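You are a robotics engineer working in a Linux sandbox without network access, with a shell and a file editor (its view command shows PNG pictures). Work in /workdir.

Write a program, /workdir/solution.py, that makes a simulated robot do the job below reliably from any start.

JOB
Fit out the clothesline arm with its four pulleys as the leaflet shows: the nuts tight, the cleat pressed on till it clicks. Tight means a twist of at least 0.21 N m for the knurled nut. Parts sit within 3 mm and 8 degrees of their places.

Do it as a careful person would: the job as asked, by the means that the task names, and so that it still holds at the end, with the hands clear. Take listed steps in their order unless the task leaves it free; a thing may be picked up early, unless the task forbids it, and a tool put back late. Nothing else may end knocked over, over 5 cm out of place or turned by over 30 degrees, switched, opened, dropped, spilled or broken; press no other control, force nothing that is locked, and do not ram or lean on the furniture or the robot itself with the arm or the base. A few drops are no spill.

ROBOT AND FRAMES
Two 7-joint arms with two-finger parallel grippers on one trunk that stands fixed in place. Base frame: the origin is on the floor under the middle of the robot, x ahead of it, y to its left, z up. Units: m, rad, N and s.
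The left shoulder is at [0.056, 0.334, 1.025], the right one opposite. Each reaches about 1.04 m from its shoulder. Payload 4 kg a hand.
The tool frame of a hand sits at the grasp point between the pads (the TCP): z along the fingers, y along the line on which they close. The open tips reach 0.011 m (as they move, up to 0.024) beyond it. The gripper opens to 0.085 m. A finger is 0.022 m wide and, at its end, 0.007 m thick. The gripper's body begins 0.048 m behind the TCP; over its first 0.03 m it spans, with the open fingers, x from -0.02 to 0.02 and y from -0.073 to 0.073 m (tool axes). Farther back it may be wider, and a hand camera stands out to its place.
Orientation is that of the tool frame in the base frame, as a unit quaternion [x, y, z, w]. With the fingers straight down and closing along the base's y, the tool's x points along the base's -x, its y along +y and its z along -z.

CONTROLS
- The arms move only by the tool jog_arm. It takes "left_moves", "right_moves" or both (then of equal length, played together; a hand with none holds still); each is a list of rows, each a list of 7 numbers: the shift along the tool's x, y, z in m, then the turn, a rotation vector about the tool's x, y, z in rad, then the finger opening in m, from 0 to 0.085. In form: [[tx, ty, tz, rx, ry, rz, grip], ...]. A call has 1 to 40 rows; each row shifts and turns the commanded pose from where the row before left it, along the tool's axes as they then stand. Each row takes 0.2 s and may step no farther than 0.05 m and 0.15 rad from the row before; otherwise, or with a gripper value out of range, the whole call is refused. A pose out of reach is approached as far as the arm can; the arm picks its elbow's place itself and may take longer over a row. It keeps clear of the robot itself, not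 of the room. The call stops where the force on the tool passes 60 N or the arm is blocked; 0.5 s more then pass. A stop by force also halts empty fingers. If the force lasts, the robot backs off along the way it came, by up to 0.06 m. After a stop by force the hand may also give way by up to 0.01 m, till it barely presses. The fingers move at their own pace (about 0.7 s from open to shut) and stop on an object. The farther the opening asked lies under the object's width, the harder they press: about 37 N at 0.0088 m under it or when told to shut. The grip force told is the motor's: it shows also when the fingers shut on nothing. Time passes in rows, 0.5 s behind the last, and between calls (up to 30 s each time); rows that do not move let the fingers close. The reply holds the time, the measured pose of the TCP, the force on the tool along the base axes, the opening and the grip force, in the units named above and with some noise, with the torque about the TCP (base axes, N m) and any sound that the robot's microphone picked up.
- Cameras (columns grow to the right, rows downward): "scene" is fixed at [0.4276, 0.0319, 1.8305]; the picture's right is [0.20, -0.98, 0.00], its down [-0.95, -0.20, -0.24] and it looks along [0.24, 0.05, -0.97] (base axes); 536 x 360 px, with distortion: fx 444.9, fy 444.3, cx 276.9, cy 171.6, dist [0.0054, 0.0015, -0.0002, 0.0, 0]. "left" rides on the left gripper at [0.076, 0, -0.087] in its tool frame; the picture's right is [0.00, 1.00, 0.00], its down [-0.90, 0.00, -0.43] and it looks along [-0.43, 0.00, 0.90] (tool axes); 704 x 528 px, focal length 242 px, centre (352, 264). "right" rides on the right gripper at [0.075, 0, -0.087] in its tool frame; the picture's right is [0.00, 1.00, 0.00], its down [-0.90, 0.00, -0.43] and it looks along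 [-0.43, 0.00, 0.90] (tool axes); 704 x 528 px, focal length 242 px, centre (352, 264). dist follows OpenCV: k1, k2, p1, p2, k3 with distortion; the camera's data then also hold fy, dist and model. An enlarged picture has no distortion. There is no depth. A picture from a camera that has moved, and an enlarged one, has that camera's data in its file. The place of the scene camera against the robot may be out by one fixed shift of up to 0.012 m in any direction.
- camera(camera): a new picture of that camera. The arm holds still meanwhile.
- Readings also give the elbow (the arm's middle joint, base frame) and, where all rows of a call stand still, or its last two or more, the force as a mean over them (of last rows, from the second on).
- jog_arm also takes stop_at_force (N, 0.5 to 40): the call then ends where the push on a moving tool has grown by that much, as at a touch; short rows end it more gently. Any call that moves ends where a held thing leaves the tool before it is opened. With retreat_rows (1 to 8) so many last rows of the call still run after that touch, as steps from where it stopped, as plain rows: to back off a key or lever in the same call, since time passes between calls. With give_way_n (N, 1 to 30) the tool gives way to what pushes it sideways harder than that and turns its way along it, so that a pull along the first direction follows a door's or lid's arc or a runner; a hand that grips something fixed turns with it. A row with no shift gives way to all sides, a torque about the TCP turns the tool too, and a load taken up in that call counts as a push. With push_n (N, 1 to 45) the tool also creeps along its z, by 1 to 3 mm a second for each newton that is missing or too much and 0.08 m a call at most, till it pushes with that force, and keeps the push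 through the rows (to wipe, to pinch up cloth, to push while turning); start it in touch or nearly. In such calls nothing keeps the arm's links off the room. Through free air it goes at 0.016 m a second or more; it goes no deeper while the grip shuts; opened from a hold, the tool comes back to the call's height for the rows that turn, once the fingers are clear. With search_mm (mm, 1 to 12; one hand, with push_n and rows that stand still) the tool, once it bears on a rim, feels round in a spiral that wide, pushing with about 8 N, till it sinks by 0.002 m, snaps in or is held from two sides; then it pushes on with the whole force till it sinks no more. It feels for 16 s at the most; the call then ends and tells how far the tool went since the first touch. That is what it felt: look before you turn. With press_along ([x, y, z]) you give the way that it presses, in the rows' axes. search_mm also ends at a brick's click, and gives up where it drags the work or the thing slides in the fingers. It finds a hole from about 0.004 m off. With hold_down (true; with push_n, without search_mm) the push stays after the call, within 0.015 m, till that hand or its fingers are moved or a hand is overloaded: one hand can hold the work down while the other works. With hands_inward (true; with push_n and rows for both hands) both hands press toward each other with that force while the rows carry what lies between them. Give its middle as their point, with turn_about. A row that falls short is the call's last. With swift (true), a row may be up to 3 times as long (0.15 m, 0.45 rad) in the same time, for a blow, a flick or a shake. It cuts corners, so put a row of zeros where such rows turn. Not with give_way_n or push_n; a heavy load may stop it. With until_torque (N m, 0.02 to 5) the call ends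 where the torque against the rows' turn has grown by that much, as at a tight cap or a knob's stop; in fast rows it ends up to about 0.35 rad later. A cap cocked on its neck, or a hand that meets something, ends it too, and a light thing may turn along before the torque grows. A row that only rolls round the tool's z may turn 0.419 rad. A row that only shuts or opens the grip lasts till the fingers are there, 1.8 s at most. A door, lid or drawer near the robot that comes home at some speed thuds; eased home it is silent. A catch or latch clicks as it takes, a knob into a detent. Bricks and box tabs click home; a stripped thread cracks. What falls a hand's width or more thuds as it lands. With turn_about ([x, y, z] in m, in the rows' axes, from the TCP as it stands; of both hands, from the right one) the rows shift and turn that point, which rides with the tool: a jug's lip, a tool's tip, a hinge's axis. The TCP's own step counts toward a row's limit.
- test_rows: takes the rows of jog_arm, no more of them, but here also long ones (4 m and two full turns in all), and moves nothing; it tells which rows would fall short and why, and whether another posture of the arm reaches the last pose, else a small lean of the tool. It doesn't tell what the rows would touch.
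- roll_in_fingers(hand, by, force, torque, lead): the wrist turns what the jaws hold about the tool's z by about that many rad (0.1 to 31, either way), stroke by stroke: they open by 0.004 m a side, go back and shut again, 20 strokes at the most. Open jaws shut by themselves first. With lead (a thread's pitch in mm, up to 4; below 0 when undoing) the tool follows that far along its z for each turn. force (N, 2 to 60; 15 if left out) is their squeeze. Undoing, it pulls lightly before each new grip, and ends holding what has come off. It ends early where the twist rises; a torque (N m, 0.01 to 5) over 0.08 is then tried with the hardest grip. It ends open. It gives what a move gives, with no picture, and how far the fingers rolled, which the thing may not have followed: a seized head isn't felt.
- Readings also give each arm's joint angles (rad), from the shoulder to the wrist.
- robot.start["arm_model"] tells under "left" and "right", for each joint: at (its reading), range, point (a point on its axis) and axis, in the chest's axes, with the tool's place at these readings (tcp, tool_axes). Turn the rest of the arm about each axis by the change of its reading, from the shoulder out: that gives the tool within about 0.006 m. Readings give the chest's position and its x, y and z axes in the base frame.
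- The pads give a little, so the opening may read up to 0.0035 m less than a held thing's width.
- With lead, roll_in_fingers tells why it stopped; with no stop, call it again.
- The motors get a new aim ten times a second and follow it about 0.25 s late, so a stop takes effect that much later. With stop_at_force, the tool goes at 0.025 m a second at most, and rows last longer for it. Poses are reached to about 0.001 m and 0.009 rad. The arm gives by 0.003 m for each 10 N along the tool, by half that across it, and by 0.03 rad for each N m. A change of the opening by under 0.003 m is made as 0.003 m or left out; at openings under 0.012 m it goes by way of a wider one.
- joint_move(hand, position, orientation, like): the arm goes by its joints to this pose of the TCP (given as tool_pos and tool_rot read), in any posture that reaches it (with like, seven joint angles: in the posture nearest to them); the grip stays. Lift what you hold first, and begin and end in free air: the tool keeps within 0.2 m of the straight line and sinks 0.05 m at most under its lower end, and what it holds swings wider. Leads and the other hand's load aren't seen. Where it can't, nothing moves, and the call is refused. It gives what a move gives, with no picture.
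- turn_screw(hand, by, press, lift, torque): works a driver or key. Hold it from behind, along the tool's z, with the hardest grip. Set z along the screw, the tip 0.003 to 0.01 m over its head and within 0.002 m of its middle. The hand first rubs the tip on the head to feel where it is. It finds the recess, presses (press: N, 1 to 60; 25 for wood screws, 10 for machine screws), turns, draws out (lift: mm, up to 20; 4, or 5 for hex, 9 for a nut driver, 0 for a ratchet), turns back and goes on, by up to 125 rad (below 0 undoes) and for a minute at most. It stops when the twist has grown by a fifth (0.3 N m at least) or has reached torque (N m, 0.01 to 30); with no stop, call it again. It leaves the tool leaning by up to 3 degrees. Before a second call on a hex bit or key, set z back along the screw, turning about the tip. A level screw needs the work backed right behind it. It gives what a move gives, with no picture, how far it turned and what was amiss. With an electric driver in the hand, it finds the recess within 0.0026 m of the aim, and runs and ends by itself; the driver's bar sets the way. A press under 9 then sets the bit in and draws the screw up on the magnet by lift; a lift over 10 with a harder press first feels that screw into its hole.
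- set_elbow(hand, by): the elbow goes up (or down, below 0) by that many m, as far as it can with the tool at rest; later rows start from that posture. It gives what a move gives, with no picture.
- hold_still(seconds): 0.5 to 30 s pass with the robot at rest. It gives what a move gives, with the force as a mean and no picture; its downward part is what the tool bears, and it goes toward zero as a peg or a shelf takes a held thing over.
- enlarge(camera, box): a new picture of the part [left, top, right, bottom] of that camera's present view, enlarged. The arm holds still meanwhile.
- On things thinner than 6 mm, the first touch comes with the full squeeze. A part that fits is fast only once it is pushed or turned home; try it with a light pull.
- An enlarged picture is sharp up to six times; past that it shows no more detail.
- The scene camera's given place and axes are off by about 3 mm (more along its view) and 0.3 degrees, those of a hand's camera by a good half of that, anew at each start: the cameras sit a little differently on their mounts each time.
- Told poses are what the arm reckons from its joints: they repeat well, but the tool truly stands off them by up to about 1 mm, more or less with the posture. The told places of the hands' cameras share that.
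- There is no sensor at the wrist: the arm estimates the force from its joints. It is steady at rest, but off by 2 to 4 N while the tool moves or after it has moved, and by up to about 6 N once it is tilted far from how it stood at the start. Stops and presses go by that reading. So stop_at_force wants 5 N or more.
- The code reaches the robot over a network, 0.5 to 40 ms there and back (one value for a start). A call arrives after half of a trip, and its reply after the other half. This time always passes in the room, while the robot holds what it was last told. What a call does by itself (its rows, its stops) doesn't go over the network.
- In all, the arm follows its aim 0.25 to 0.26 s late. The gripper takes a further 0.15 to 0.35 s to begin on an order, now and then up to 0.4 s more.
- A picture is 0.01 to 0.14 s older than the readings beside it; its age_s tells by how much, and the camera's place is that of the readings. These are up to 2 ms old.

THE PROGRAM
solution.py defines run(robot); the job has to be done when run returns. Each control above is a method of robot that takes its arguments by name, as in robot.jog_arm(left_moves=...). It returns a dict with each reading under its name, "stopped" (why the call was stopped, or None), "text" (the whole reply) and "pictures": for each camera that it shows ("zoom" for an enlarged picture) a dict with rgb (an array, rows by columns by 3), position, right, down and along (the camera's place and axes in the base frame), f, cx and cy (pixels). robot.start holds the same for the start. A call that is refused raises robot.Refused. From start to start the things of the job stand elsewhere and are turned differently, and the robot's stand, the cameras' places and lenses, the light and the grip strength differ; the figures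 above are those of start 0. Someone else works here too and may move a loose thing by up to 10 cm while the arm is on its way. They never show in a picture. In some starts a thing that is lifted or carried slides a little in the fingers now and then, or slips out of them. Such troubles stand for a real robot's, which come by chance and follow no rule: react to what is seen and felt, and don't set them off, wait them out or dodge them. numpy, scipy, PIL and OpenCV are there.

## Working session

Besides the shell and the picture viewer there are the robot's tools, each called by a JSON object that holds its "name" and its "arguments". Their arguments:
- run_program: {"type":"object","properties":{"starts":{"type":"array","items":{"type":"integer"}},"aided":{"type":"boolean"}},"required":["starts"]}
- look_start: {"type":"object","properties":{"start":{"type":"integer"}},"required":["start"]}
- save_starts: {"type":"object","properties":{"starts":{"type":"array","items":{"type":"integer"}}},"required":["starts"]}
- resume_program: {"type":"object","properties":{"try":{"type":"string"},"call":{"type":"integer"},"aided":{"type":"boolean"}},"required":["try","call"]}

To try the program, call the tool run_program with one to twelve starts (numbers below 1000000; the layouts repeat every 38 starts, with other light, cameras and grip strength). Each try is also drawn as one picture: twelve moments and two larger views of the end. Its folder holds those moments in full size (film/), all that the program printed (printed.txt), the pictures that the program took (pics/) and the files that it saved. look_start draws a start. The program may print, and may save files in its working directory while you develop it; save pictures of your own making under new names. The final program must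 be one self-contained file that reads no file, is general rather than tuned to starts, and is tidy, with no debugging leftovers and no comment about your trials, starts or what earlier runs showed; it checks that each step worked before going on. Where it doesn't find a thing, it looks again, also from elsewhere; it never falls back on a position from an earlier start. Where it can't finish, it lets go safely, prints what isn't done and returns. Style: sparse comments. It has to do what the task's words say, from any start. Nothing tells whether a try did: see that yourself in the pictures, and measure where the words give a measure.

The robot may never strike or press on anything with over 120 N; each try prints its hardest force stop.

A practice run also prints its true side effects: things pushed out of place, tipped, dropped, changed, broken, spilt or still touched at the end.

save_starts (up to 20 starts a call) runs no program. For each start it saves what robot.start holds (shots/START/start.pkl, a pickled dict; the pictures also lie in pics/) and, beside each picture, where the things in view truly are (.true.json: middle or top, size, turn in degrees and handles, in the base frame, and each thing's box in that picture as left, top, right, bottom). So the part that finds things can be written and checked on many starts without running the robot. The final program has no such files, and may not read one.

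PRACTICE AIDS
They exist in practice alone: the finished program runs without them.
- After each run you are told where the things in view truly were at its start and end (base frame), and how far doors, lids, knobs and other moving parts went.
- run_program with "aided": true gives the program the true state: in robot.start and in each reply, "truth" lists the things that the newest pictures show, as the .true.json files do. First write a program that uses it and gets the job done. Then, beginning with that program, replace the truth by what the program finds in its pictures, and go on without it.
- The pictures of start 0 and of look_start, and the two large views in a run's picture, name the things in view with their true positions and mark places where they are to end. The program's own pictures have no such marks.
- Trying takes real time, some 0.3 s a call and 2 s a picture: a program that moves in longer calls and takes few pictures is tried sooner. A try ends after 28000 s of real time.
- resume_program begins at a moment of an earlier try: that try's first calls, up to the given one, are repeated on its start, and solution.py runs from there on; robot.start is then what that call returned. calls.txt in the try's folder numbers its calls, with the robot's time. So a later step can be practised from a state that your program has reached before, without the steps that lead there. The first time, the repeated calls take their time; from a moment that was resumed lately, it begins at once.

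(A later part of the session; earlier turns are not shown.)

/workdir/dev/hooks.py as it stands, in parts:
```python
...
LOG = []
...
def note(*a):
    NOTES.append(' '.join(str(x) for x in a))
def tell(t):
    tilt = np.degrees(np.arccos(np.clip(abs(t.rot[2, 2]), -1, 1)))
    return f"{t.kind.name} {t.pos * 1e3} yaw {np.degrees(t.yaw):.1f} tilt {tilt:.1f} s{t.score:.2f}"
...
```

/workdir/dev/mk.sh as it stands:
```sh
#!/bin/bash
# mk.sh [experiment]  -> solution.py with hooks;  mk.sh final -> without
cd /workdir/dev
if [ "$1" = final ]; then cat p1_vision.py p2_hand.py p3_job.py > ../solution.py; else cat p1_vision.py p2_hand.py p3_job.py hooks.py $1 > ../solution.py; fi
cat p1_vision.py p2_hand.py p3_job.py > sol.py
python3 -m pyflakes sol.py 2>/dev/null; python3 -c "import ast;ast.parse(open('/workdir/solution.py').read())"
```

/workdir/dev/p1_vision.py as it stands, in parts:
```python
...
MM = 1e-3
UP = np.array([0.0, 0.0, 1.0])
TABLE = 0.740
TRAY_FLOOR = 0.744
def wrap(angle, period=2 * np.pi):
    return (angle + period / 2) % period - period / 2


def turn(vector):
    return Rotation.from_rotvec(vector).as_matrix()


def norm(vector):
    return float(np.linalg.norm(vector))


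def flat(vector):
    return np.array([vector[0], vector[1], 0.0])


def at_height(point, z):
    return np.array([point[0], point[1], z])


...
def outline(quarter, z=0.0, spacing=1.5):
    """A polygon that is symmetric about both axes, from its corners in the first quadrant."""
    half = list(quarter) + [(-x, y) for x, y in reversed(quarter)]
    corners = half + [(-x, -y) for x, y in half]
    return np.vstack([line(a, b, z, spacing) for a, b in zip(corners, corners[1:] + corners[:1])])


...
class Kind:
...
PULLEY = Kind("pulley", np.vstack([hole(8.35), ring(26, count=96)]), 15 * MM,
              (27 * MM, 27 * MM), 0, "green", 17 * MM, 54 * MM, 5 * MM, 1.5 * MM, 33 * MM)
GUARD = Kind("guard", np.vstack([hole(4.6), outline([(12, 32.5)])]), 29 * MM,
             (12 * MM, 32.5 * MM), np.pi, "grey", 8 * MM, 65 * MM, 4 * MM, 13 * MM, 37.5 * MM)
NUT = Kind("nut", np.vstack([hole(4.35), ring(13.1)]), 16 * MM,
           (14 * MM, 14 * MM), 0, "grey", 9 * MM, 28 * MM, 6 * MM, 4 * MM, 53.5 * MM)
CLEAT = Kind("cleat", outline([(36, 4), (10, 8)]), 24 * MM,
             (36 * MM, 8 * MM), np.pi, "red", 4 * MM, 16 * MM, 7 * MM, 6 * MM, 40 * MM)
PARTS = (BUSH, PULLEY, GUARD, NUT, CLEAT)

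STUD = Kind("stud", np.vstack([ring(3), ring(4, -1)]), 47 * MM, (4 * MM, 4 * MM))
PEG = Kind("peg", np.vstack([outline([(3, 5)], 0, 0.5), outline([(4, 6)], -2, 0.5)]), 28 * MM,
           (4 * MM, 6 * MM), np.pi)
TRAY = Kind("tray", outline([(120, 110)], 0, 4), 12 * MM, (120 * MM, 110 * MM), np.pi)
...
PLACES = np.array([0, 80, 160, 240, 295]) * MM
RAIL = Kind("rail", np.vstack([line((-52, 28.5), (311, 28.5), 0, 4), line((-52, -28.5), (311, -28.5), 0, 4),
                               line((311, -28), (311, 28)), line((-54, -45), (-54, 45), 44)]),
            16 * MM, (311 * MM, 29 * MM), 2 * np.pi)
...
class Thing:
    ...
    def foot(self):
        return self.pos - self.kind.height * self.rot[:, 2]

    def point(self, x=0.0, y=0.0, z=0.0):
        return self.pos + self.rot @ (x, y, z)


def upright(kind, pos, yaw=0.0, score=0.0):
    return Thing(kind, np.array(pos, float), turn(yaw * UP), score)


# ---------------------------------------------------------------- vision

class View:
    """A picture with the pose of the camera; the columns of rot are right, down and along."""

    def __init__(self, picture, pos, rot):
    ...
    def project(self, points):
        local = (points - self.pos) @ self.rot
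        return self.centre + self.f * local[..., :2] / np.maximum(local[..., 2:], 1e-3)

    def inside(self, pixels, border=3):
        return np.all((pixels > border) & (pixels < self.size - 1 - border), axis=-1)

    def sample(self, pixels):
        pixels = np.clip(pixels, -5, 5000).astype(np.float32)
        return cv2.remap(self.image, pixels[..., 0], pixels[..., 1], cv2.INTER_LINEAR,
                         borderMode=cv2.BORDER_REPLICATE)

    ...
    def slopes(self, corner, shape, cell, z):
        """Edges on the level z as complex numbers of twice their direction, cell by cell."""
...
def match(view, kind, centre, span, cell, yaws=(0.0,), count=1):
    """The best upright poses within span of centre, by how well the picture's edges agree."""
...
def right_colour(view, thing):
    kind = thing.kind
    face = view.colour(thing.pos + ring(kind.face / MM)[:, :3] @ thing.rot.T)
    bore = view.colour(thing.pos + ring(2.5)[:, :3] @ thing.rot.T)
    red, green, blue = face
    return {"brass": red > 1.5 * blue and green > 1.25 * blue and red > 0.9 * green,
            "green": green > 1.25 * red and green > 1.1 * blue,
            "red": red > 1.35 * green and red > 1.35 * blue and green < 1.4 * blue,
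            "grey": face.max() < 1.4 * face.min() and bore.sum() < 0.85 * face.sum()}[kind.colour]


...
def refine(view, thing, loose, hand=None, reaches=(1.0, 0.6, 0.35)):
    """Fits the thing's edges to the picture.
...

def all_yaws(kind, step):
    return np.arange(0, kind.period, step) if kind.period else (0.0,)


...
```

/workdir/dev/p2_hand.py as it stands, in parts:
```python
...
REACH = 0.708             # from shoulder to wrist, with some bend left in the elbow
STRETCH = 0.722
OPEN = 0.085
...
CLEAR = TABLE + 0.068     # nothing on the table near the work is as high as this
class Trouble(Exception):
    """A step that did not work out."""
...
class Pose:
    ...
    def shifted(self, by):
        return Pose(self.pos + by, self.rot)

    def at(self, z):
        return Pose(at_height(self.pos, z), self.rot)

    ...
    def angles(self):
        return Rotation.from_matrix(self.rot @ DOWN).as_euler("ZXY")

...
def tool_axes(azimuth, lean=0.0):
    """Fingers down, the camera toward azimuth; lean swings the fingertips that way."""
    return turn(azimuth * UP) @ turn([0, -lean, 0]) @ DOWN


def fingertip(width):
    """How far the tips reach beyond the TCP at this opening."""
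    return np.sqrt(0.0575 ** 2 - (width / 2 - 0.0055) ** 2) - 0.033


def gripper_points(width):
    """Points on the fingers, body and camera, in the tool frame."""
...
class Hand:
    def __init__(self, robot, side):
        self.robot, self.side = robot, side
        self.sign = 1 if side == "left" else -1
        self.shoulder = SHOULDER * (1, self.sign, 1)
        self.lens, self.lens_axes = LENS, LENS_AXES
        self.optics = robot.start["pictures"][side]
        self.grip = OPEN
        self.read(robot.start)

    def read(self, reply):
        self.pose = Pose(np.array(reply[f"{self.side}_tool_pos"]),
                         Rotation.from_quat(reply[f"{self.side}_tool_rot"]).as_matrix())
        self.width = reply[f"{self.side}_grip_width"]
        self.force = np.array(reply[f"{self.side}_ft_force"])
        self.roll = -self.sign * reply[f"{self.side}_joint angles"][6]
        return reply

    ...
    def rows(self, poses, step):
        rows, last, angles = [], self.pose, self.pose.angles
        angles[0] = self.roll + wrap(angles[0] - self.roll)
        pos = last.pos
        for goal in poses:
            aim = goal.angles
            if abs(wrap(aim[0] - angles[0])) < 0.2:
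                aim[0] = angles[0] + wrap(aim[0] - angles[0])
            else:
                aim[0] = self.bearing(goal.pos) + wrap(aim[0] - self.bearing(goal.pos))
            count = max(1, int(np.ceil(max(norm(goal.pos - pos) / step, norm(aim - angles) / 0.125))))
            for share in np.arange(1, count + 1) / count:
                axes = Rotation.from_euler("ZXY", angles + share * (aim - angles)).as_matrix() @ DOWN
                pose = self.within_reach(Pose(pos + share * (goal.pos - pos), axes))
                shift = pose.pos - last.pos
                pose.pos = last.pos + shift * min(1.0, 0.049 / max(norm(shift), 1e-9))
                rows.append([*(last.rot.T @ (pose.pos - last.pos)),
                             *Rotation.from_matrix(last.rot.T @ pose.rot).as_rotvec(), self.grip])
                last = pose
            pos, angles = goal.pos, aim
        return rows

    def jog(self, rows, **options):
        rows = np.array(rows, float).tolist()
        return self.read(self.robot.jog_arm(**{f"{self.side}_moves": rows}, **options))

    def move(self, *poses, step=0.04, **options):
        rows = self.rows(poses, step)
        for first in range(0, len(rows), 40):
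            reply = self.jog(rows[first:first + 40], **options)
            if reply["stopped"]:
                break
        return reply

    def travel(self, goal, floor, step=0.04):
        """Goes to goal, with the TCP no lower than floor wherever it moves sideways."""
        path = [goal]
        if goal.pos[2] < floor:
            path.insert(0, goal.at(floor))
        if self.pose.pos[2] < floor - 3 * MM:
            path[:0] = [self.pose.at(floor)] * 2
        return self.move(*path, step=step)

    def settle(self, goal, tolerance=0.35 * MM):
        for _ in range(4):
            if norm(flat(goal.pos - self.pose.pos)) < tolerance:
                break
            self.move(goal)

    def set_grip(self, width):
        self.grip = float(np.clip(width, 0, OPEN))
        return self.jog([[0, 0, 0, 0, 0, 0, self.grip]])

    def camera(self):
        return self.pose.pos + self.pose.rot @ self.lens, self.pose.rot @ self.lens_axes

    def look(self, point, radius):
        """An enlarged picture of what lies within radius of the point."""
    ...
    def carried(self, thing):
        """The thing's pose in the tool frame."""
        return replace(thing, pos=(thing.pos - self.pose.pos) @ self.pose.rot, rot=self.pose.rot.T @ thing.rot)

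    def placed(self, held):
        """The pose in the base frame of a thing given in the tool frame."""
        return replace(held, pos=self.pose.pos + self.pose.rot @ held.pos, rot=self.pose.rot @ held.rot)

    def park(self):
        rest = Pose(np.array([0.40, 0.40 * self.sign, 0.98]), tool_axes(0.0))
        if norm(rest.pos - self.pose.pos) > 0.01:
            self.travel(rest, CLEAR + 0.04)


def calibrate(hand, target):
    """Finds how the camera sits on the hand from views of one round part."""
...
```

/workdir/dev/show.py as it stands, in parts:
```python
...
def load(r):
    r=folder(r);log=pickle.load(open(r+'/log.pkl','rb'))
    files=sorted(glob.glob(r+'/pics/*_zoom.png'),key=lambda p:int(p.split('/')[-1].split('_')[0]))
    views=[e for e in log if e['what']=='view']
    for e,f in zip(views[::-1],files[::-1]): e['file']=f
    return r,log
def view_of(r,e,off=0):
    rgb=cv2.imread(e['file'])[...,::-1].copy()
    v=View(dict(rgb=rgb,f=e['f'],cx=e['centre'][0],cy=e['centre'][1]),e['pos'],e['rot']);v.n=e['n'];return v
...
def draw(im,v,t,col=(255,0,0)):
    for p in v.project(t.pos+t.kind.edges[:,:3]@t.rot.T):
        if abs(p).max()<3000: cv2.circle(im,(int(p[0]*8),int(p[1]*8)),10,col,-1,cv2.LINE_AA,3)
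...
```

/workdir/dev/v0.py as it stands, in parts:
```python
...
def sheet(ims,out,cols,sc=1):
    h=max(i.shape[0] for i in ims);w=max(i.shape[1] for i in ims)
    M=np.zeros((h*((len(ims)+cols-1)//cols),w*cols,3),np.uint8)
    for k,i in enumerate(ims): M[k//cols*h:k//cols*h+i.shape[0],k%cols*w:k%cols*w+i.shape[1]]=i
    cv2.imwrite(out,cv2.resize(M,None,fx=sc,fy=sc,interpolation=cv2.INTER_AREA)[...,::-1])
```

View /tmp/a.png

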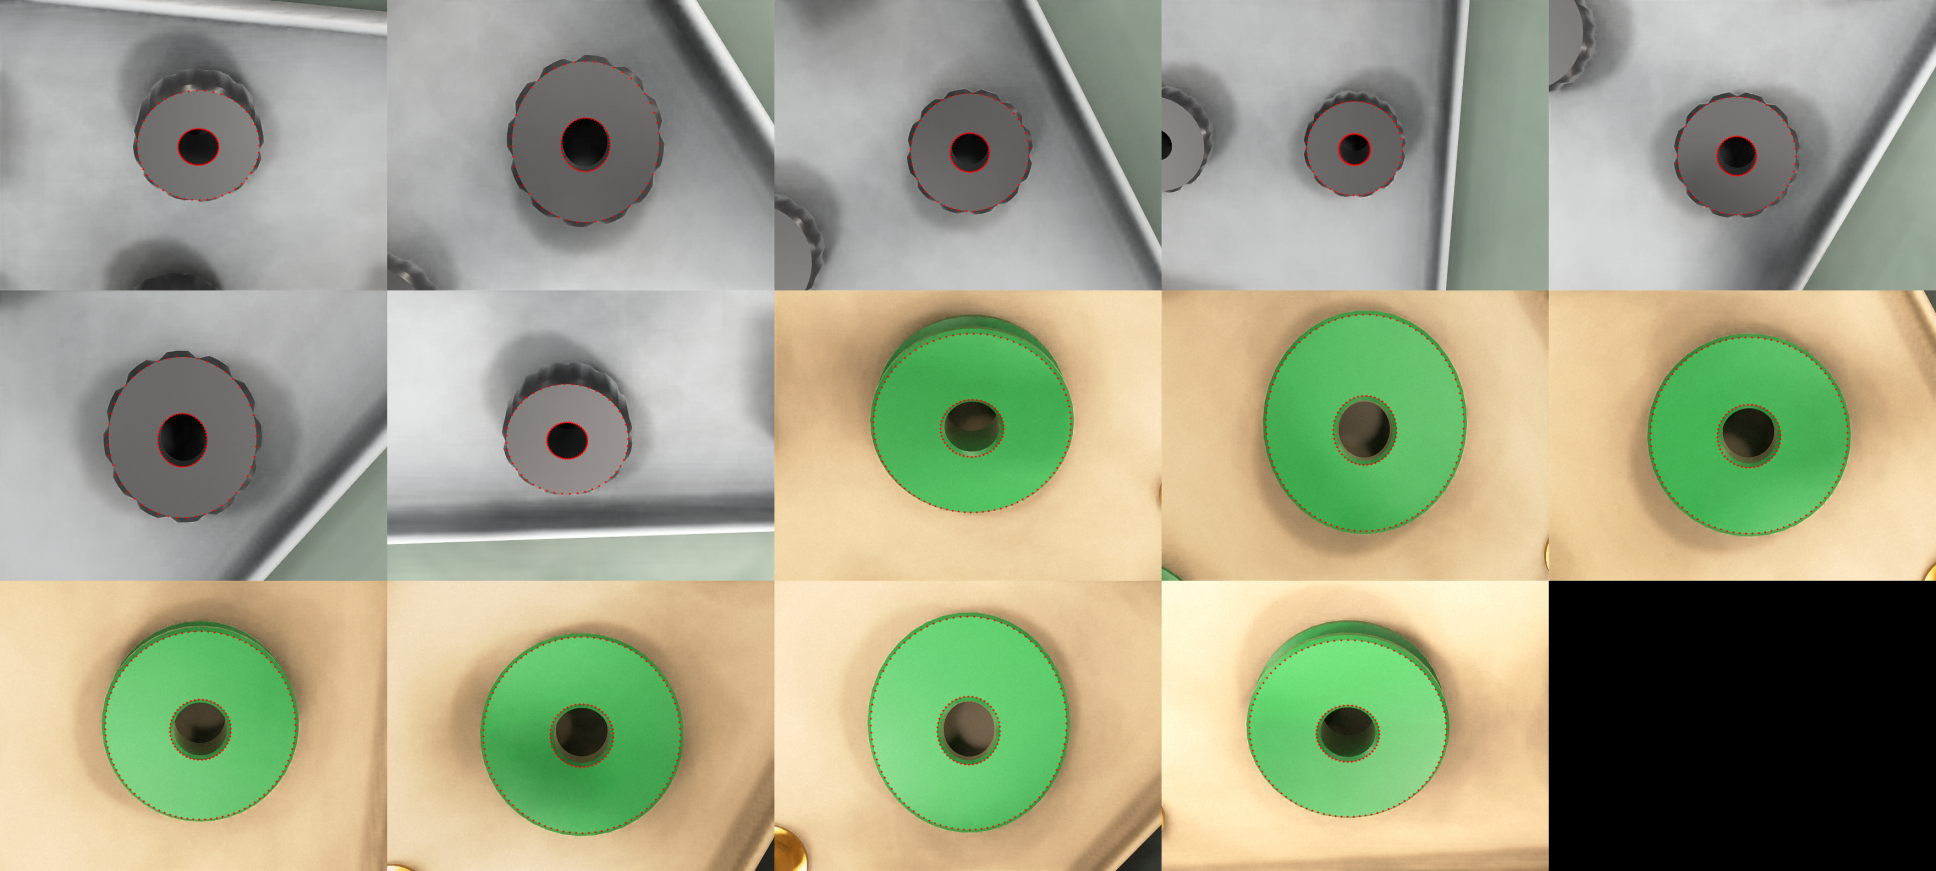

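```bash
cd /workdir/dev; python3 - <<'E'
s=open('p1_vision.py').read()
i=s.index("def all_yaws")
s=s[:i]+'''def locate(view, thing, span, hand=None, swing=0.2):
    """The upright thing's exact pose, if it lies within span of where it is thought to be."""
    kind = thing.kind
    yaws = thing.yaw + (np.arange(-swing, swing + 0.01, 0.05) if kind.period else np.zeros(1))
    small = max(kind.half) < 10 * MM
    rough = match(view, kind, thing.pos, span, (0.25 if small else 0.5) * MM, yaws)[0]
    loose = (MM, MM, 0 if small else 1.5 * MM, 0, 0, 0.05 if kind.period else 0)
    return refine(view, rough, loose, hand, (0.5, 0.35) if small else (1.0, 0.6, 0.35))


def all_yaws(kind, step):
    return np.arange(0, kind.period, step) if kind.period else (0.0,)


def scan_parts(view, centre, span):
    """The upright parts in a picture from high up."""
    found = []
    for kind in PARTS:
        top = at_height(centre, TRAY_FLOOR + kind.height)
        found += [thing for thing in match(view, kind, top, span, MM, all_yaws(kind, np.radians(4)), count=12)
                  if thing.score > 0.5 and right_colour(view, thing)]
    parts = []
    for thing in sorted(found, key=lambda thing: -thing.score):
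        if all(other.distance(thing.foot) > 0.5 * min(thing.kind.half) for other in parts):
            parts.append(thing)
    return parts
'''
s=s.replace('''    def point(self, x=0.0, y=0.0, z=0.0):
        return self.pos + self.rot @ (x, y, z)
''','''    def point(self, x=0.0, y=0.0, z=0.0):
        return self.pos + self.rot @ (x, y, z)

    def distance(self, points):
        """From the block or cylinder that the thing fills down to the table; below 0 within."""
        local = (points - self.pos) @ self.rot
        if self.kind.period:
            out = np.abs(local[..., :2]) - self.kind.half
            side = np.linalg.norm(np.maximum(out, 0), axis=-1) + np.minimum(out.max(axis=-1), 0)
        else:
            side = np.linalg.norm(local[..., :2], axis=-1) - self.kind.half[0]
        return np.maximum(side, local[..., 2])
''')
s=s.replace('''def upright(kind, pos, yaw=0.0, score=0.0):
    return Thing(kind, np.array(pos, float), turn(yaw * UP), score)
''','''def upright(kind, pos, yaw=0.0, score=0.0):
    return Thing(kind, np.array(pos, float), turn(yaw * UP), score)


def block(top, half, yaw):
    return upright(Kind("block", None, top[2] - TABLE, half, np.pi), top, yaw)
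''')
s=s.replace('"red": red > 1.35 * green and red > 1.35 * blue','"red": red > 1.2 * green and red > 1.2 * blue')
s=s.replace('"red", 4 * MM, 16 * MM, 7 * MM, 6 * MM, 40 * MM)','"red", 4 * MM, 16 * MM, 7 * MM, 9 * MM, 40 * MM)')
s=s.replace('47 * MM, (4 * MM, 4 * MM))','47 * MM, (4 * MM, 4 * MM),\n            width=8 * MM, margin=10 * MM, tips=21 * MM)')
open('p1_vision.py','w').write(s)

s=open('p2_hand.py').read()
s=s.replace('''        self.grip = OPEN
        self.read(robot.start)
''','''        self.grip = OPEN
        self.read(robot.start)
        self.aim = self.pose
''')
s=s.replace("rows, last, angles = [], self.pose, self.pose.angles","rows, last, angles = [], self.aim, self.aim.angles")
s=s.replace('''        rows = np.array(rows, float).tolist()
        return self.read(self.robot.jog_arm(**{f"{self.side}_moves": rows}, **options))
''','''        """Rows start from the commanded pose; aim follows it, averaging out the arm's scatter."""
        rows = np.array(rows, float)
        reply = self.read(self.robot.jog_arm(**{f"{self.side}_moves": rows.tolist()}, **options))
        for row in rows:
            self.aim = Pose(self.aim.pos + self.aim.rot @ row[:3], self.aim.rot @ turn(row[3:6]))
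        shift = self.pose.pos - self.aim.pos
        twist = Rotation.from_matrix(self.aim.rot.T @ self.pose.rot).as_rotvec()
        lost = reply["stopped"] or norm(shift) > 3 * MM or norm(twist) > 0.025
        share = 1.0 if lost else 0.35
        self.aim = Pose(self.aim.pos + share * shift, self.aim.rot @ turn(share * twist))
        return reply
''')
i=s.index("    def settle");j=s.index("    def set_grip")
s=s[:i]+s[j:]
s=s.replace("path[:0] = [self.pose.at(floor)] * 2","path[:0] = [self.aim.at(floor)] * 2")
s=s.replace('''    def camera(self):''','''    def roll_in_fingers(self, **options):
        reply = self.read(self.robot.roll_in_fingers(hand=self.side, **options))
        self.aim, self.grip = self.pose, min(self.width, OPEN)
        return reply

    def camera(self):''')
open('p2_hand.py','w').write(s)
E
cat > p3_job.py <<'E'


# ---------------------------------------------------------------- planning

LEANS = np.arange(0, 0.56, 0.05)


@dataclass(eq=False)
class Plan:
    hand: Hand
    thing: Thing
    lean: float
    crosswise: bool      # the jaws close along the thing's x axis
    take: float          # azimuths of the tool
    put: float
    cost: float

    @property
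    def width(self):
        return jaw_width(self.thing.kind, self.crosswise)


def jaw_width(kind, crosswise):
    return 2 * kind.half[0] if crosswise else kind.width


def grasp_pose(thing, azimuth, lean, width):
    """With a lean the thing's axis runs near the pads' lowest corner, so that they meet all of it."""
    axes, aside = tool_axes(azimuth, lean), 7 * MM * min(1.0, lean / 0.3)
    anchor = thing.foot + (thing.kind.tips + (11 * MM - aside) * np.sin(lean)) * UP
    return Pose(anchor - axes @ (-aside, 0, fingertip(width)), axes)


def clearance(points, obstacles):
    return min((float(thing.distance(points).min()) for thing in obstacles), default=1.0)


def best_azimuth(hand, thing, lean, crosswise, margin, obstacles):
    """The cost and the azimuth of the best way to have the thing between the jaws."""
    bearing, width = hand.bearing(thing.pos), jaw_width(thing.kind, crosswise)
    if thing.kind.period:
        offsets = wrap(thing.yaw + crosswise * np.pi / 2 + np.array([0, np.pi]) - bearing)
    else:
        offsets = np.radians(np.arange(-90, 91, 10))
    gripper = gripper_points(width + 2 * margin)
    near = [other for other in obstacles if other.distance(thing.foot) < 0.12]
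    best = (np.inf, 0.0)
    for offset in offsets[np.abs(offsets) < 2.3]:
        pose = grasp_pose(thing, bearing + offset, lean, width)
        span = hand.span(pose)
        if span > REACH or hand.span(pose.at(TABLE + 0.085)) > STRETCH - 4 * MM:
            continue
        room = clearance(pose.pos + gripper @ pose.rot.T, near)
        if room > 0.5 * MM:
            cost = 0.2 * offset ** 2 + max(0, 6 - room / MM) + 40 * max(0, span - 0.69)
            best = min(best, (cost, bearing + offset))
    return best


def plan_move(hand, thing, goal, obstacles, leans, crosswise=False):
    obstacles = [other for other in obstacles if other is not thing]
    plans = []
    for lean in leans:
        taking = best_azimuth(hand, thing, lean, crosswise, thing.kind.margin, obstacles)
        putting = best_azimuth(hand, goal, lean, crosswise, 3 * MM, obstacles)
        cost = taking[0] + putting[0] + 6 * lean + crosswise
        if np.isfinite(cost):
            plans.append(Plan(hand, thing, lean, crosswise, taking[1], putting[1], cost))
    return plans


def tool_pose_for(held, goal, azimuth):
    """Where the tool must be for the held thing to stand upright at goal, turned near azimuth."""
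    level = Pose(goal.pos, held.rot.T)
    spin = azimuth - level.angles[0]
    if held.kind.period:
        spin = goal.yaw + np.round((spin - goal.yaw) / held.kind.period) * held.kind.period
    axes = turn(spin * UP) @ level.rot
    return Pose(goal.pos - axes @ held.pos, axes)


# ---------------------------------------------------------------- the job

STATIONS = (0.30, -0.24, 0.04)


class Job:
    def __init__(self, robot):
        self.left, self.right = self.hands = Hand(robot, "left"), Hand(robot, "right")
        self.rail, self.table_view = None, None
        self.trays, self.loose, self.fitted = [], [], []

    # ------------------------------------------------------------ what is where

    def use(self, hand):
        (self.right if hand is self.left else self.left).park()
        return hand

    def overview(self, y, x=0.62):
        hand = self.use(self.left if y > 0 else self.right)
        hand.travel(Pose(np.array([x - 0.17, y, 1.05]), tool_axes(0.0, 0.35)), CLEAR + 0.06)
        return hand.look(np.array([x, y, TABLE]), 0.24)

    def take_stock(self, y, x=0.62):
        view, centre, span = self.overview(y, x), np.array([x, y, TABLE]), (0.25, 0.37)

        def unseen(things, border):
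            return [thing for thing in things if not view.inside(view.project(thing.pos), border)]

        trays = match(view, TRAY, centre + TRAY.height * UP, span, 2 * MM, all_yaws(TRAY, np.radians(1.5)))
        for tray in trays:
            if tray.score > 0.55:
                self.trays = [other for other in self.trays if other.distance(tray.foot) > 0] + [tray]
        found = [thing for thing in scan_parts(view, centre, span) if not self.on_rail(thing)]
        self.loose = found + [thing for thing in unseen(self.loose, 50)
                              if all(other.distance(thing.foot) > 0 for other in found)]

    def on_rail(self, thing):
        return any(norm(flat(thing.pos - self.seat(kind, place).pos)) < 0.025 for kind, place in self.fitted)

    def floor(self, point):
        return TRAY_FLOOR if any(tray.distance(at_height(point, TABLE)) < 0 for tray in self.trays) else TABLE

    def post(self, place):
        kind = PEG if place == 4 else STUD
        return upright(kind, at_height(self.rail.point(PLACES[place]), TABLE + kind.height), self.rail.yaw)

    def seat(self, kind, place):
        yaw = self.rail.yaw + (np.pi / 2 if kind is CLEAT else 0)
        return upright(kind, at_height(self.rail.point(PLACES[place]), TABLE + kind.seat), yaw)

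    def rims(self):
        x, y = TRAY.half[0] - 3 * MM, TRAY.half[1] - 3 * MM
        return [block(tray.point(*middle), half, tray.yaw) for tray in self.trays for side in (-1, 1)
                for middle, half in (((side * x, 0), (3 * MM, y)), ((0, side * y), (x, 3 * MM)))]

    def obstacles(self):
        rail = [block(self.rail.point(0.13), (0.183, 0.029), self.rail.yaw),
                block(self.rail.point(-0.054, 0, 0.044), (0.002, 0.045), self.rail.yaw)]
        return (rail + self.rims() + self.loose + [self.post(place) for place in range(5)]
                + [self.seat(kind, place) for kind, place in self.fitted])

    def obstacles_around(self, point):
        """All but what stands on the post at this point."""
        return [thing for thing in self.obstacles()
                if thing.kind is PULLEY or norm(flat(thing.pos - point)) > 2 * MM or thing.kind.name == "block"]

    def hand_near(self, point):
        return min(self.hands, key=lambda hand: norm(flat(point - hand.shoulder)))

    def sight_post(self, hand, place, span):
        post = self.post(place)
        found = locate(hand.look(post.pos, span + 12 * MM), post, span, hand, swing=0.1)
        return found if found.score > 0.5 else None

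    def find_rail(self):
        """Finds the rail from high up, then takes its line from two studs seen closely."""
        for y, x in ((0.04, 0.64), (0.14, 0.60), (-0.06, 0.66)):
            view = self.table_view = self.overview(y, x)
            centre = np.array([x, y, TABLE + RAIL.height])
            for self.rail in match(view, RAIL, centre, (0.22, 0.34), 2 * MM, all_yaws(RAIL, np.radians(1)), count=3):
                if self.rail.score > 0.3 and self.align_rail():
                    return
        raise Trouble("the clothesline arm was not found")

    def align_rail(self):
        hand, tips = self.use(self.left), []
        for place in (0, 2):
            post = self.post(place)
            pose = Pose(at_height(post.pos, CLEAR + 0.03), tool_axes(hand.bearing(post.pos), 0.25))
            hand.travel(pose.shifted(-0.06 * pose.heading), CLEAR + 0.03)
            found = self.sight_post(hand, place, 18 * MM)
            if found is None:
                return False
            tips.append(found.pos)
        along = tips[1] - tips[0]
        if abs(norm(along) - PLACES[2]) > 3 * MM:
            return False
        self.rail = upright(RAIL, at_height(tips[0], TABLE + RAIL.height), np.arctan2(along[1], along[0]))
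        return True

    def get_ready(self):
        for hand, kind, y in ((self.right, NUT, STATIONS[1]), (self.left, PULLEY, STATIONS[0])):
            for attempt in range(4):
                self.take_stock(y + 0.08 * hand.sign * (0, 0, 1, -1)[attempt])
                targets = sorted((thing for thing in self.loose if thing.kind is kind),
                                 key=lambda thing: norm(thing.pos - hand.shoulder))
                if targets and calibrate(self.use(hand), targets[attempt % 2 % len(targets)]):
                    break
            else:
                raise Trouble(f"the {hand.side} camera could not be checked against a {kind.name}")
            self.take_stock(y)
        self.find_rail()

    # ------------------------------------------------------------ taking and putting

    def take(self, plan):
        """Grips the thing and lifts it; returns its pose in the tool frame."""
        hand, thing, kind = self.use(plan.hand), plan.thing, plan.thing.kind
        thing.pos = at_height(thing.pos, self.floor(thing.pos) + kind.height)
        pose = grasp_pose(thing, plan.take, plan.lean, plan.width)
        hover = CLEAR + 0.025
        hand.grip = min(OPEN, plan.width + 2 * kind.margin)
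        hand.travel(pose.at(hover).shifted(-0.07 * pose.heading), hover)
        view = hand.look(thing.pos, max(kind.half) + 15 * MM)
        found = locate(view, thing, 14 * MM, hand)
        if found.score < 0.55 or not right_colour(view, found):
            raise Trouble(f"the {kind.name} is not where it was")
        azimuth = plan.take + found.yaw - thing.yaw
        thing.pos, thing.rot = at_height(found.pos, thing.pos[2]), found.rot
        pose = grasp_pose(thing, azimuth, plan.lean, plan.width)
        hand.travel(pose.shifted((kind.height + 3 * MM) * UP), hover)
        if hand.move(pose, step=0.005, stop_at_force=8)["stopped"] and hand.pose.pos[2] > pose.pos[2] + 2 * MM:
            raise Trouble(f"the fingers met something beside the {kind.name}")
        hand.set_grip(0)
        if not -4.5 * MM < hand.width - plan.width < 2 * MM:
            raise Trouble(f"the {kind.name} was not gripped")
        self.loose.remove(thing)
        held = hand.carried(thing)
        held.pos[1] = 0.0
        view = hand.look(thing.pos, max(kind.half) + 6 * MM)
        spin = 0.03 if kind.period else 0
        found = refine(view, hand.placed(held), (MM, MM, MM, 0, 0, spin), hand)
        refine(view, found, (3 * MM, 3 * MM, 3 * MM, 0.1, 0.1, spin), hand)
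        return hand.carried(found)

    def check_hold(self, hand, held):
        thing = hand.placed(held)
        view = hand.look(thing.pos, max(held.kind.half) + 8 * MM)
        spin = 0.03 if held.kind.period else 0
        found = refine(view, thing, (MM, MM, MM, 0, 0, spin), hand)
        refine(view, found, (3 * MM, 3 * MM, 3 * MM, 0.1, 0.1, spin), hand)
        if found.score < 0.5:
            raise Trouble(f"the {held.kind.name} slid")
        return hand.carried(found)

    def carry(self, hand, held, goal):
        drop = hand.pose.pos[2] - hand.placed(held).foot[2]
        reply = hand.travel(goal, CLEAR + drop, step=0.03)
        if reply["stopped"]:
            raise Trouble(f"the {held.kind.name} was lost on the way")

    def let_go(self, hand, width):
        hand.set_grip(width + 6 * MM)
        hand.move(hand.aim.at(CLEAR + 0.025), step=0.02)

    def put_down(self, plan, held, goal):
        hand = plan.hand
        self.carry(hand, held, tool_pose_for(held, goal, plan.put).shifted(12 * MM * UP))
        held = self.check_hold(hand, held)
        hand.move(tool_pose_for(held, goal, plan.put).shifted(-MM * UP), step=0.003, stop_at_force=5)
        self.let_go(hand, plan.width)
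        self.loose.append(goal)

    def mount(self, plan, held, place):
        hand, kind = plan.hand, held.kind
        pose = tool_pose_for(held, self.seat(kind, place), plan.put)
        drop = hand.pose.pos[2] - hand.placed(held).foot[2]
        self.carry(hand, held, pose.at(CLEAR + drop).shifted(-0.075 * pose.heading))
        post = self.sight_post(hand, place, 10 * MM)
        if post is None:
            raise Trouble("the clothesline arm is not where it was")
        self.rail.pos += flat(post.pos - self.post(place).pos)
        held = self.check_hold(hand, held)
        seat = self.seat(kind, place)
        pose = tool_pose_for(held, seat, plan.put)
        entry = post.pos[2] - seat.foot[2]
        hand.travel(pose.shifted((entry + 4 * MM) * UP), CLEAR + drop, step=0.025)
        hand.move(pose.shifted(-2 * MM * UP), step=0.002, stop_at_force=6)
        print(kind.name, place, "gap", (hand.pose.pos - pose.pos) / MM, "entry", entry / MM)
        if kind is NUT:
            for _ in range(4):
                reply = hand.roll_in_fingers(by=31, lead=1.25, torque=0.3)
                if hand.pose.pos[2] - pose.pos[2] < 1.5 * MM:
                    break
        if kind is CLEAT:
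            hand.move(pose.shifted(-15 * MM * UP), step=0.002, stop_at_force=40)
        self.let_go(hand, plan.width)
        self.fitted.append((kind, place))
        locate(hand.look(seat.pos, max(kind.half) + 15 * MM), seat, 8 * MM, hand)

    def spare_spot(self, kind):
        """A bare place on the table that both hands reach."""
        view, obstacles = self.table_view, self.obstacles() + self.trays
        corner, shape, cell = np.array([0.36, -0.25]), (120, 170), 3 * MM
        edges, seen = view.slopes(corner, shape, cell, TABLE)
        bare = cv2.distanceTransform(((np.abs(edges) < 0.02 ** 2) & seen).astype(np.uint8), cv2.DIST_L2, 5) * cell
        spots = np.stack(np.broadcast_arrays(corner[0] + cell * np.arange(shape[0])[:, None],
                                             corner[1] + cell * np.arange(shape[1])[None], TABLE), -1)
        room = np.min([thing.distance(spots) for thing in obstacles], axis=0)
        far = np.max([np.linalg.norm((spots - hand.shoulder)[..., :2], axis=-1) for hand in self.hands], axis=0)
        merit = np.minimum(bare, 0.06) + np.minimum(room, 0.08) - 0.1 * np.abs(far - 0.6) - (far > 0.68)
        best = spots[np.unravel_index(merit.argmax(), shape)]
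        return upright(kind, best + kind.height * UP, self.seat(kind, 0).yaw)

    def fit(self, kind, place):
        parts = [thing for thing in self.loose if thing.kind is kind]
        if not parts:
            raise Trouble(f"no loose {kind.name} is in sight")
        seat = self.seat(kind, place)
        obstacles = self.obstacles_around(seat.pos)
        leans = (0.0,) if kind is NUT else LEANS

        def direct(things):
            return [plan for hand in self.hands for thing in things
                    for plan in plan_move(hand, thing, seat, obstacles, leans)]

        plans = direct(parts)
        if not plans:
            spot = self.spare_spot(kind)
            plans = [plan for hand in self.hands for thing in parts for crosswise in {False, kind is GUARD}
                     for plan in plan_move(hand, thing, spot, self.obstacles(), LEANS, crosswise)]
            if not plans:
                raise Trouble(f"no {kind.name} can be reached")
            plan = min(plans, key=lambda plan: plan.cost)
            self.put_down(plan, self.take(plan), spot)
            plans = direct([spot])
        plan = min(plans, key=lambda plan: plan.cost)
        self.mount(plan, self.take(plan), place)


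def run(robot):
    job = Job(robot)
    job.get_ready()
    for kind in PARTS:
        for place in (4,) if kind is CLEAT else range(4):
            job.fit(kind, place)
    for hand in job.hands:
        hand.park()
E
cat >> hooks.py <<'E'
def _wrap(name):
    f = getattr(Job, name)
    def g(self, *a, **k):
        txt = ' '.join(x.name if isinstance(x, Kind) else f"{x.hand.side} {tell(x.thing)} lean {x.lean:.2f} cross {x.crosswise} take {x.take:.2f} put {x.put:.2f} cost {x.cost:.1f}" if isinstance(x, Plan) else tell(x) if isinstance(x, Thing) else str(x) if isinstance(x, (int, float)) else '' for x in a)
        note(name.upper(), f'[{SPY.n}]', txt)
        if name == 'fit':
            LOG.append(dict(what='state', n=SPY.n, state=dump_state(self)))
        try:
            out = f(self, *a, **k)
        except Trouble as e:
            if not getattr(e, 'told', 0): note('TROUBLE', name, e); e.told = 1
            raise
        if name == 'take_stock': note('  stock', [(t.kind.name[0:2], int(t.pos[0] * 1e3), int(t.pos[1] * 1e3), int(t.score * 100)) for t in self.trays + self.loose])
        if name == 'find_rail': note('  rail', tell(self.rail))
        if isinstance(out, Thing): note('  ->', tell(out), Rotation.from_matrix(out.rot).as_rotvec())
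        return out
    setattr(Job, name, g)
def dump_state(job):
    T = lambda t: (t.kind.name, t.pos.tolist(), t.yaw)
    return dict(rail=T(job.rail), trays=[T(t) for t in job.trays], loose=[T(t) for t in job.loose], fitted=[(k.name, p) for k, p in job.fitted], cams=[(h.lens.tolist(), h.lens_axes.tolist(), {k: h.optics[k] for k in ('f', 'cx', 'cy')}) for h in job.hands])
for _n in ('fit', 'take', 'mount', 'put_down', 'take_stock', 'find_rail', 'check_hold', 'spare_spot'):
    _wrap(_n)
def print(*a):
    import builtins
    note('PRINT', *a); builtins.print(*a)
E
./mk.sh; cat > t7.py <<'E'
from show import *
import time
for run in ('007_start0','007_start7','007_start14'):
    r,log=load(run)
    V=[e for e in log if e['what']=='view']
    e=V[-1];v=view_of(r,e);t0=time.time()
    print([(np.round(t.pos*1e3),round(np.degrees(t.yaw)),round(t.score,2)) for t in match(v,RAIL,np.array([0.64,0.05,TABLE+RAIL.height]),(0.22,0.34),2*MM,all_yaws(RAIL,np.radians(1)),count=3)],time.time()-t0)
    for e in (V[0],V[8]):
        v=view_of(r,e);t0=time.time()
        print([(t.kind.name[:2],round(t.score*100)) for t in scan_parts(v,np.array([0.62,e['tpos'][1],0]),(0.25,0.37))],time.time()-t0)
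E
python3 t7.py
```

```text
[(array([708., 208., 756.]), -93, 0.92), (array([694., -52., 756.]), 87, 0.86), (array([706., 178., 756.]), -93, 0.71)] 5.11249566078186
[('gu', 88), ('gu', 88), ('gu', 87), ('gu', 86), ('nu', 80), ('nu', 80), ('cl', 80), ('nu', 78), ('nu', 75)] 1.4178667068481445
[('pu', 80), ('pu', 80), ('bu', 80), ('pu', 79), ('pu', 79), ('bu', 77), ('bu', 74), ('bu', 68)] 1.3668334484100342
[(array([578., 216., 756.]), -80, 0.9), (array([624., -42., 756.]), 100, 0.74), (array([582., 186., 756.]), -80, 0.65)] 3.7744476795196533
[('gu', 86), ('gu', 85), ('gu', 84), ('gu', 84), ('cl', 71), ('nu', 70), ('nu', 66), ('nu', 66), ('nu', 65)] 1.360480546951294
[('pu', 79), ('pu', 78), ('bu', 78), ('bu', 77), ('pu', 77), ('pu', 76), ('bu', 74), ('bu', 74)] 1.3672292232513428
[(array([632.,  -6., 756.]), 93, 0.78), (array([618., 234., 756.]), -86, 0.71), (array([618., 264., 756.]), -87, 0.6)] 3.815553903579712
[('gu', 85), ('gu', 85), ('gu', 84), ('gu', 82), ('cl', 76), ('nu', 66), ('nu', 65), ('nu', 65), ('nu', 63)] 1.4746718406677246
[('bu', 72), ('bu', 71), ('bu', 71), ('pu', 68), ('pu', 68), ('pu', 68), ('pu', 66), ('bu', 62)] 1.438342571258545
```

```bash
cd /workdir/dev; cat > t7.py <<'E'
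from show import *
ims=[]
for run in ('007_start0','007_start7','007_start14'):
    r,log=load(run)
    V=[e for e in log if e['what']=='view']
    e=V[-1];v=view_of(r,e);im=v.rgb.copy()
    t=match(v,RAIL,np.array([0.64,0.05,TABLE+RAIL.height]),(0.22,0.34),2*MM,all_yaws(RAIL,np.radians(1)),count=3)[0]
    draw(im,v,t);ims+=[v.rgb,im]
sheet(ims[::2]+ims[1::2],'/tmp/a.png',3,0.9)
E
python3 t7.py
```

```text
(no output)
```

View /tmp/a.png

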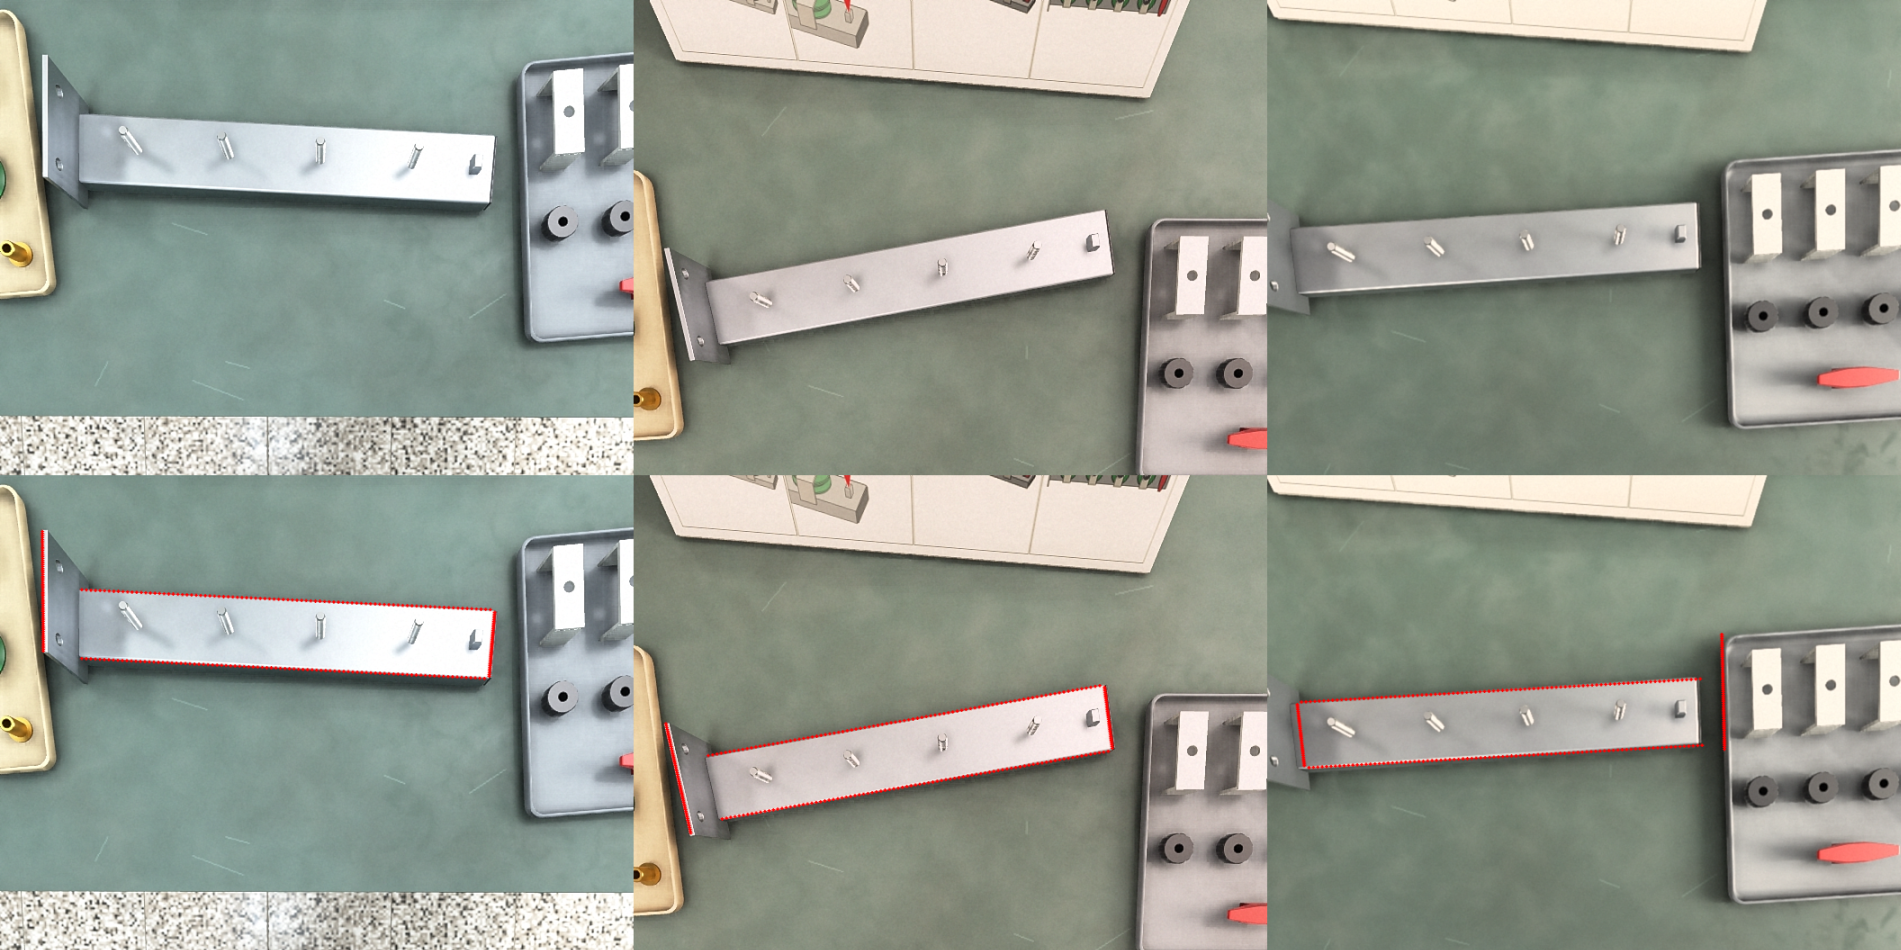

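```bash
cd /workdir/dev; python3 - <<'E'
s=open('p1_vision.py').read()
i=s.index("RAIL = Kind(");j=s.index("@dataclass(eq=False)\nclass Thing")
s=s[:i]+'''TUBE = Kind("tube", outline([(182, 28.5)], 0, 2), 16 * MM, (182 * MM, 29 * MM), np.pi)
TUBE_MIDDLE = 130 * MM


'''+s[j:]
s+='''

def scan_rail(view, centre, span):
    """The likeliest poses of the rail, each turned the way in which its studs show."""
    posts = np.array([(x + dx * MM, dy * MM, z * MM) for x in PLACES[:4] for z in range(4, 31, 2)
                      for dx, dy in ((0, 0), (3, 0), (-3, 0), (0, 3), (0, -3))]).reshape(-1, 5, 3)

    def contrast(rail):
        return view.sample(view.project(rail.pos + posts @ rail.rot.T)).std(axis=1).mean()

    top = at_height(centre, TABLE + TUBE.height)
    tubes = match(view, TUBE, top, span, 2 * MM, all_yaws(TUBE, np.radians(1)), count=2)
    return [max((upright(TUBE, tube.point(-side * TUBE_MIDDLE), tube.yaw + (side < 0) * np.pi, tube.score)
                 for side in (1, -1)), key=contrast) for tube in tubes if tube.score > 0.35]
'''
open('p1_vision.py','w').write(s)
s=open('p3_job.py').read()
s=s.replace('''            centre = np.array([x, y, TABLE + RAIL.height])
            for self.rail in match(view, RAIL, centre, (0.22, 0.34), 2 * MM, all_yaws(RAIL, np.radians(1)), count=3):
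                if self.rail.score > 0.3 and self.align_rail():
''','''            for self.rail in scan_rail(view, np.array([x, y, TABLE]), (0.22, 0.22)):
                if self.align_rail():
''').replace("((0.04, 0.64), (0.14, 0.60), (-0.06, 0.66))","((0.06, 0.64), (0.16, 0.60), (-0.06, 0.66))").replace("RAIL","TUBE").replace("sight_post(hand, place, 18 * MM)","sight_post(hand, place, 10 * MM)")
s=s.replace("block(self.rail.point(0.13), (0.183, 0.029), self.rail.yaw)","block(self.rail.point(TUBE_MIDDLE), TUBE.half, self.rail.yaw)")
open('p3_job.py','w').write(s)
E
./mk.sh; cat > t7.py <<'E'
from show import *
for run in ('007_start0','007_start7','007_start14'):
    r,log=load(run)
    e=[e for e in log if e['what']=='view'][-1];v=view_of(r,e)
    print([(np.round(t.pos*1e3),round(np.degrees(t.yaw)),round(t.score,2)) for t in scan_rail(v,np.array([0.64,0.05,TABLE]),(0.22,0.22))])
E
python3 t7.py
```

```text
[(array([709., 210., 756.]), -93, 0.89), (array([695., -20., 756.]), 87, 0.75)]
[(array([577., 218., 756.]), -80, 0.89), (array([617.,  -8., 756.]), 100, 0.73)]
[(array([617., 262., 756.]), -87, 0.84), (array([637., -40., 756.]), 94, 0.7)]
```

{"name": "run_program", "arguments": {"starts": [7]}}

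```text
start 7: the program ran to its end; ended at 1408 s after 305 calls; force stops 0; side effects: pa cleat is still touched; picture: runs/009_start7/film.png
truly, at the start (base frame, m): clothesline arm middle [0.601, 0.088, 0.77], turned -80.0 degrees; pulley bush middle [0.48, 0.497, 0.753], turned -86.0 degrees; line pulley middle [0.638, 0.477, 0.751], turned -86.0 degrees; line guard middle [0.6, -0.159, 0.758], turned -90.0 degrees; pulley bush middle [0.484, 0.443, 0.753], turned -86.0 degrees; line pulley middle [0.645, 0.378, 0.751], turned -86.0 degrees; line guard middle [0.6, -0.213, 0.758], turned -90.0 degrees; pulley bush middle [0.488, 0.389, 0.753], turned -86.0 degrees; line pulley middle [0.552, 0.471, 0.751], turned -86.0 degrees; line guard middle [0.6, -0.267, 0.758], turned -90.0 degrees; pulley bush middle [0.492, 0.336, 0.753], turned -86.0 degrees; line pulley middle [0.559, 0.371, 0.751], turned -86.0 degrees; line guard middle [0.6, -0.321, 0.758], turned -90.0 degrees; knurled nut middle [0.517, -0.159, 0.752], turned -90.0 degrees; knurled nut middle [0.517, -0.213, 0.752], turned -90.0 degrees; knurled nut middle [0.517, -0.267, 0.752], turned -90.0 degrees
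truly, at the end (base frame, m): clothesline arm middle [0.601, 0.089, 0.77], turned -80.0 degrees; pulley bush middle [0.607, 0.057, 0.768], turned 139.0 degrees; line pulley middle [0.607, 0.057, 0.771], turned -169.0 degrees; line guard middle [0.587, 0.22, 0.776], turned -158.0 degrees; pulley bush middle [0.579, 0.216, 0.767], turned 42.0 degrees; line pulley middle [0.62, -0.021, 0.778], turned -9.0 degrees; line guard middle [0.665, 0.188, 0.754], turned 53.0 degrees; pulley bush middle [0.593, 0.136, 0.768], turned -97.0 degrees; line pulley middle [0.593, 0.136, 0.773], turned -135.0 degrees; line guard middle [0.524, 0.041, 0.754], turned 20.0 degrees; pulley bush middle [0.62, -0.021, 0.767], turned 68.0 degrees; line pulley middle [0.579, 0.216, 0.78], turned 53.0 degrees; line guard middle [0.619, -0.021, 0.774], turned -15.0 degrees; knurled nut middle [0.577, 0.216, 0.798], turned 148.0 degrees; knurled nut middle [0.593, 0.137, 0.788], turned -16.0 degrees; knurled nut middle [0.606, 0.058, 0.787], turned -89.0 degrees
bush 0 gap [0.06 0.62 2.12] entry 31.00000000000003
bush 1 gap [-0.6   0.3   2.22] entry 31.00000000000003
bush 2 gap [0.39 0.19 2.22] entry 31.00000000000003
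bush 3 gap [-0.23  0.01  2.34] entry 31.00000000000003
pulley 0 gap [ 0.29 -0.51 16.45] entry 29.000000000000025
pulley 1 gap [-0.71 -0.76 16.68] entry 29.000000000000025
pulley 2 gap [ 0.03 -0.73 17.19] entry 29.000000000000025
pulley 3 gap [ 0.77 -0.37 17.02] entry 29.000000000000025
guard 0 gap [ 1.01  0.55 12.52] entry 38.50000000000009
guard 1 gap [ 0.71  0.42 13.06] entry 38.50000000000009
guard 2 gap [ 0.12 -0.01 15.41] entry 38.50000000000009
guard 3 gap [ 0.19  0.46 12.43] entry 38.50000000000009
nut 0 gap [ 0.45 -0.56 12.83] entry 9.500000000000064
nut 1 gap [ 0.15 -0.28 12.51] entry 9.500000000000064
nut 2 gap [ 0.03  0.57 13.28] entry 9.500000000000064
nut 3 gap [ 0.13  0.97 11.24] entry 9.500000000000064
Traceback (most recent call last):
  File "solution.py", line 934, in run
    (DEV or _run)(SPY)
    ~~~~~~~~~~~~~^^^^^
  File "solution.py", line 881, in run
    job.fit(kind, place)
    ~~~~~~~^^^^^^^^^^^^^
  File "solution.py", line 949, in g
    out = f(self, *a, **k)
  File "solution.py", line 873, in fit
    self.mount(plan, self.take(plan), place)
                     ~~~~~~~~~^^^^^^
  File "solution.py", line 949, in g
    out = f(self, *a, **k)
  File "solution.py", line 771, in take
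    raise Trouble(f"the {kind.name} was not gripped")
<run_path>.Trouble: the cleat was not gripped
```

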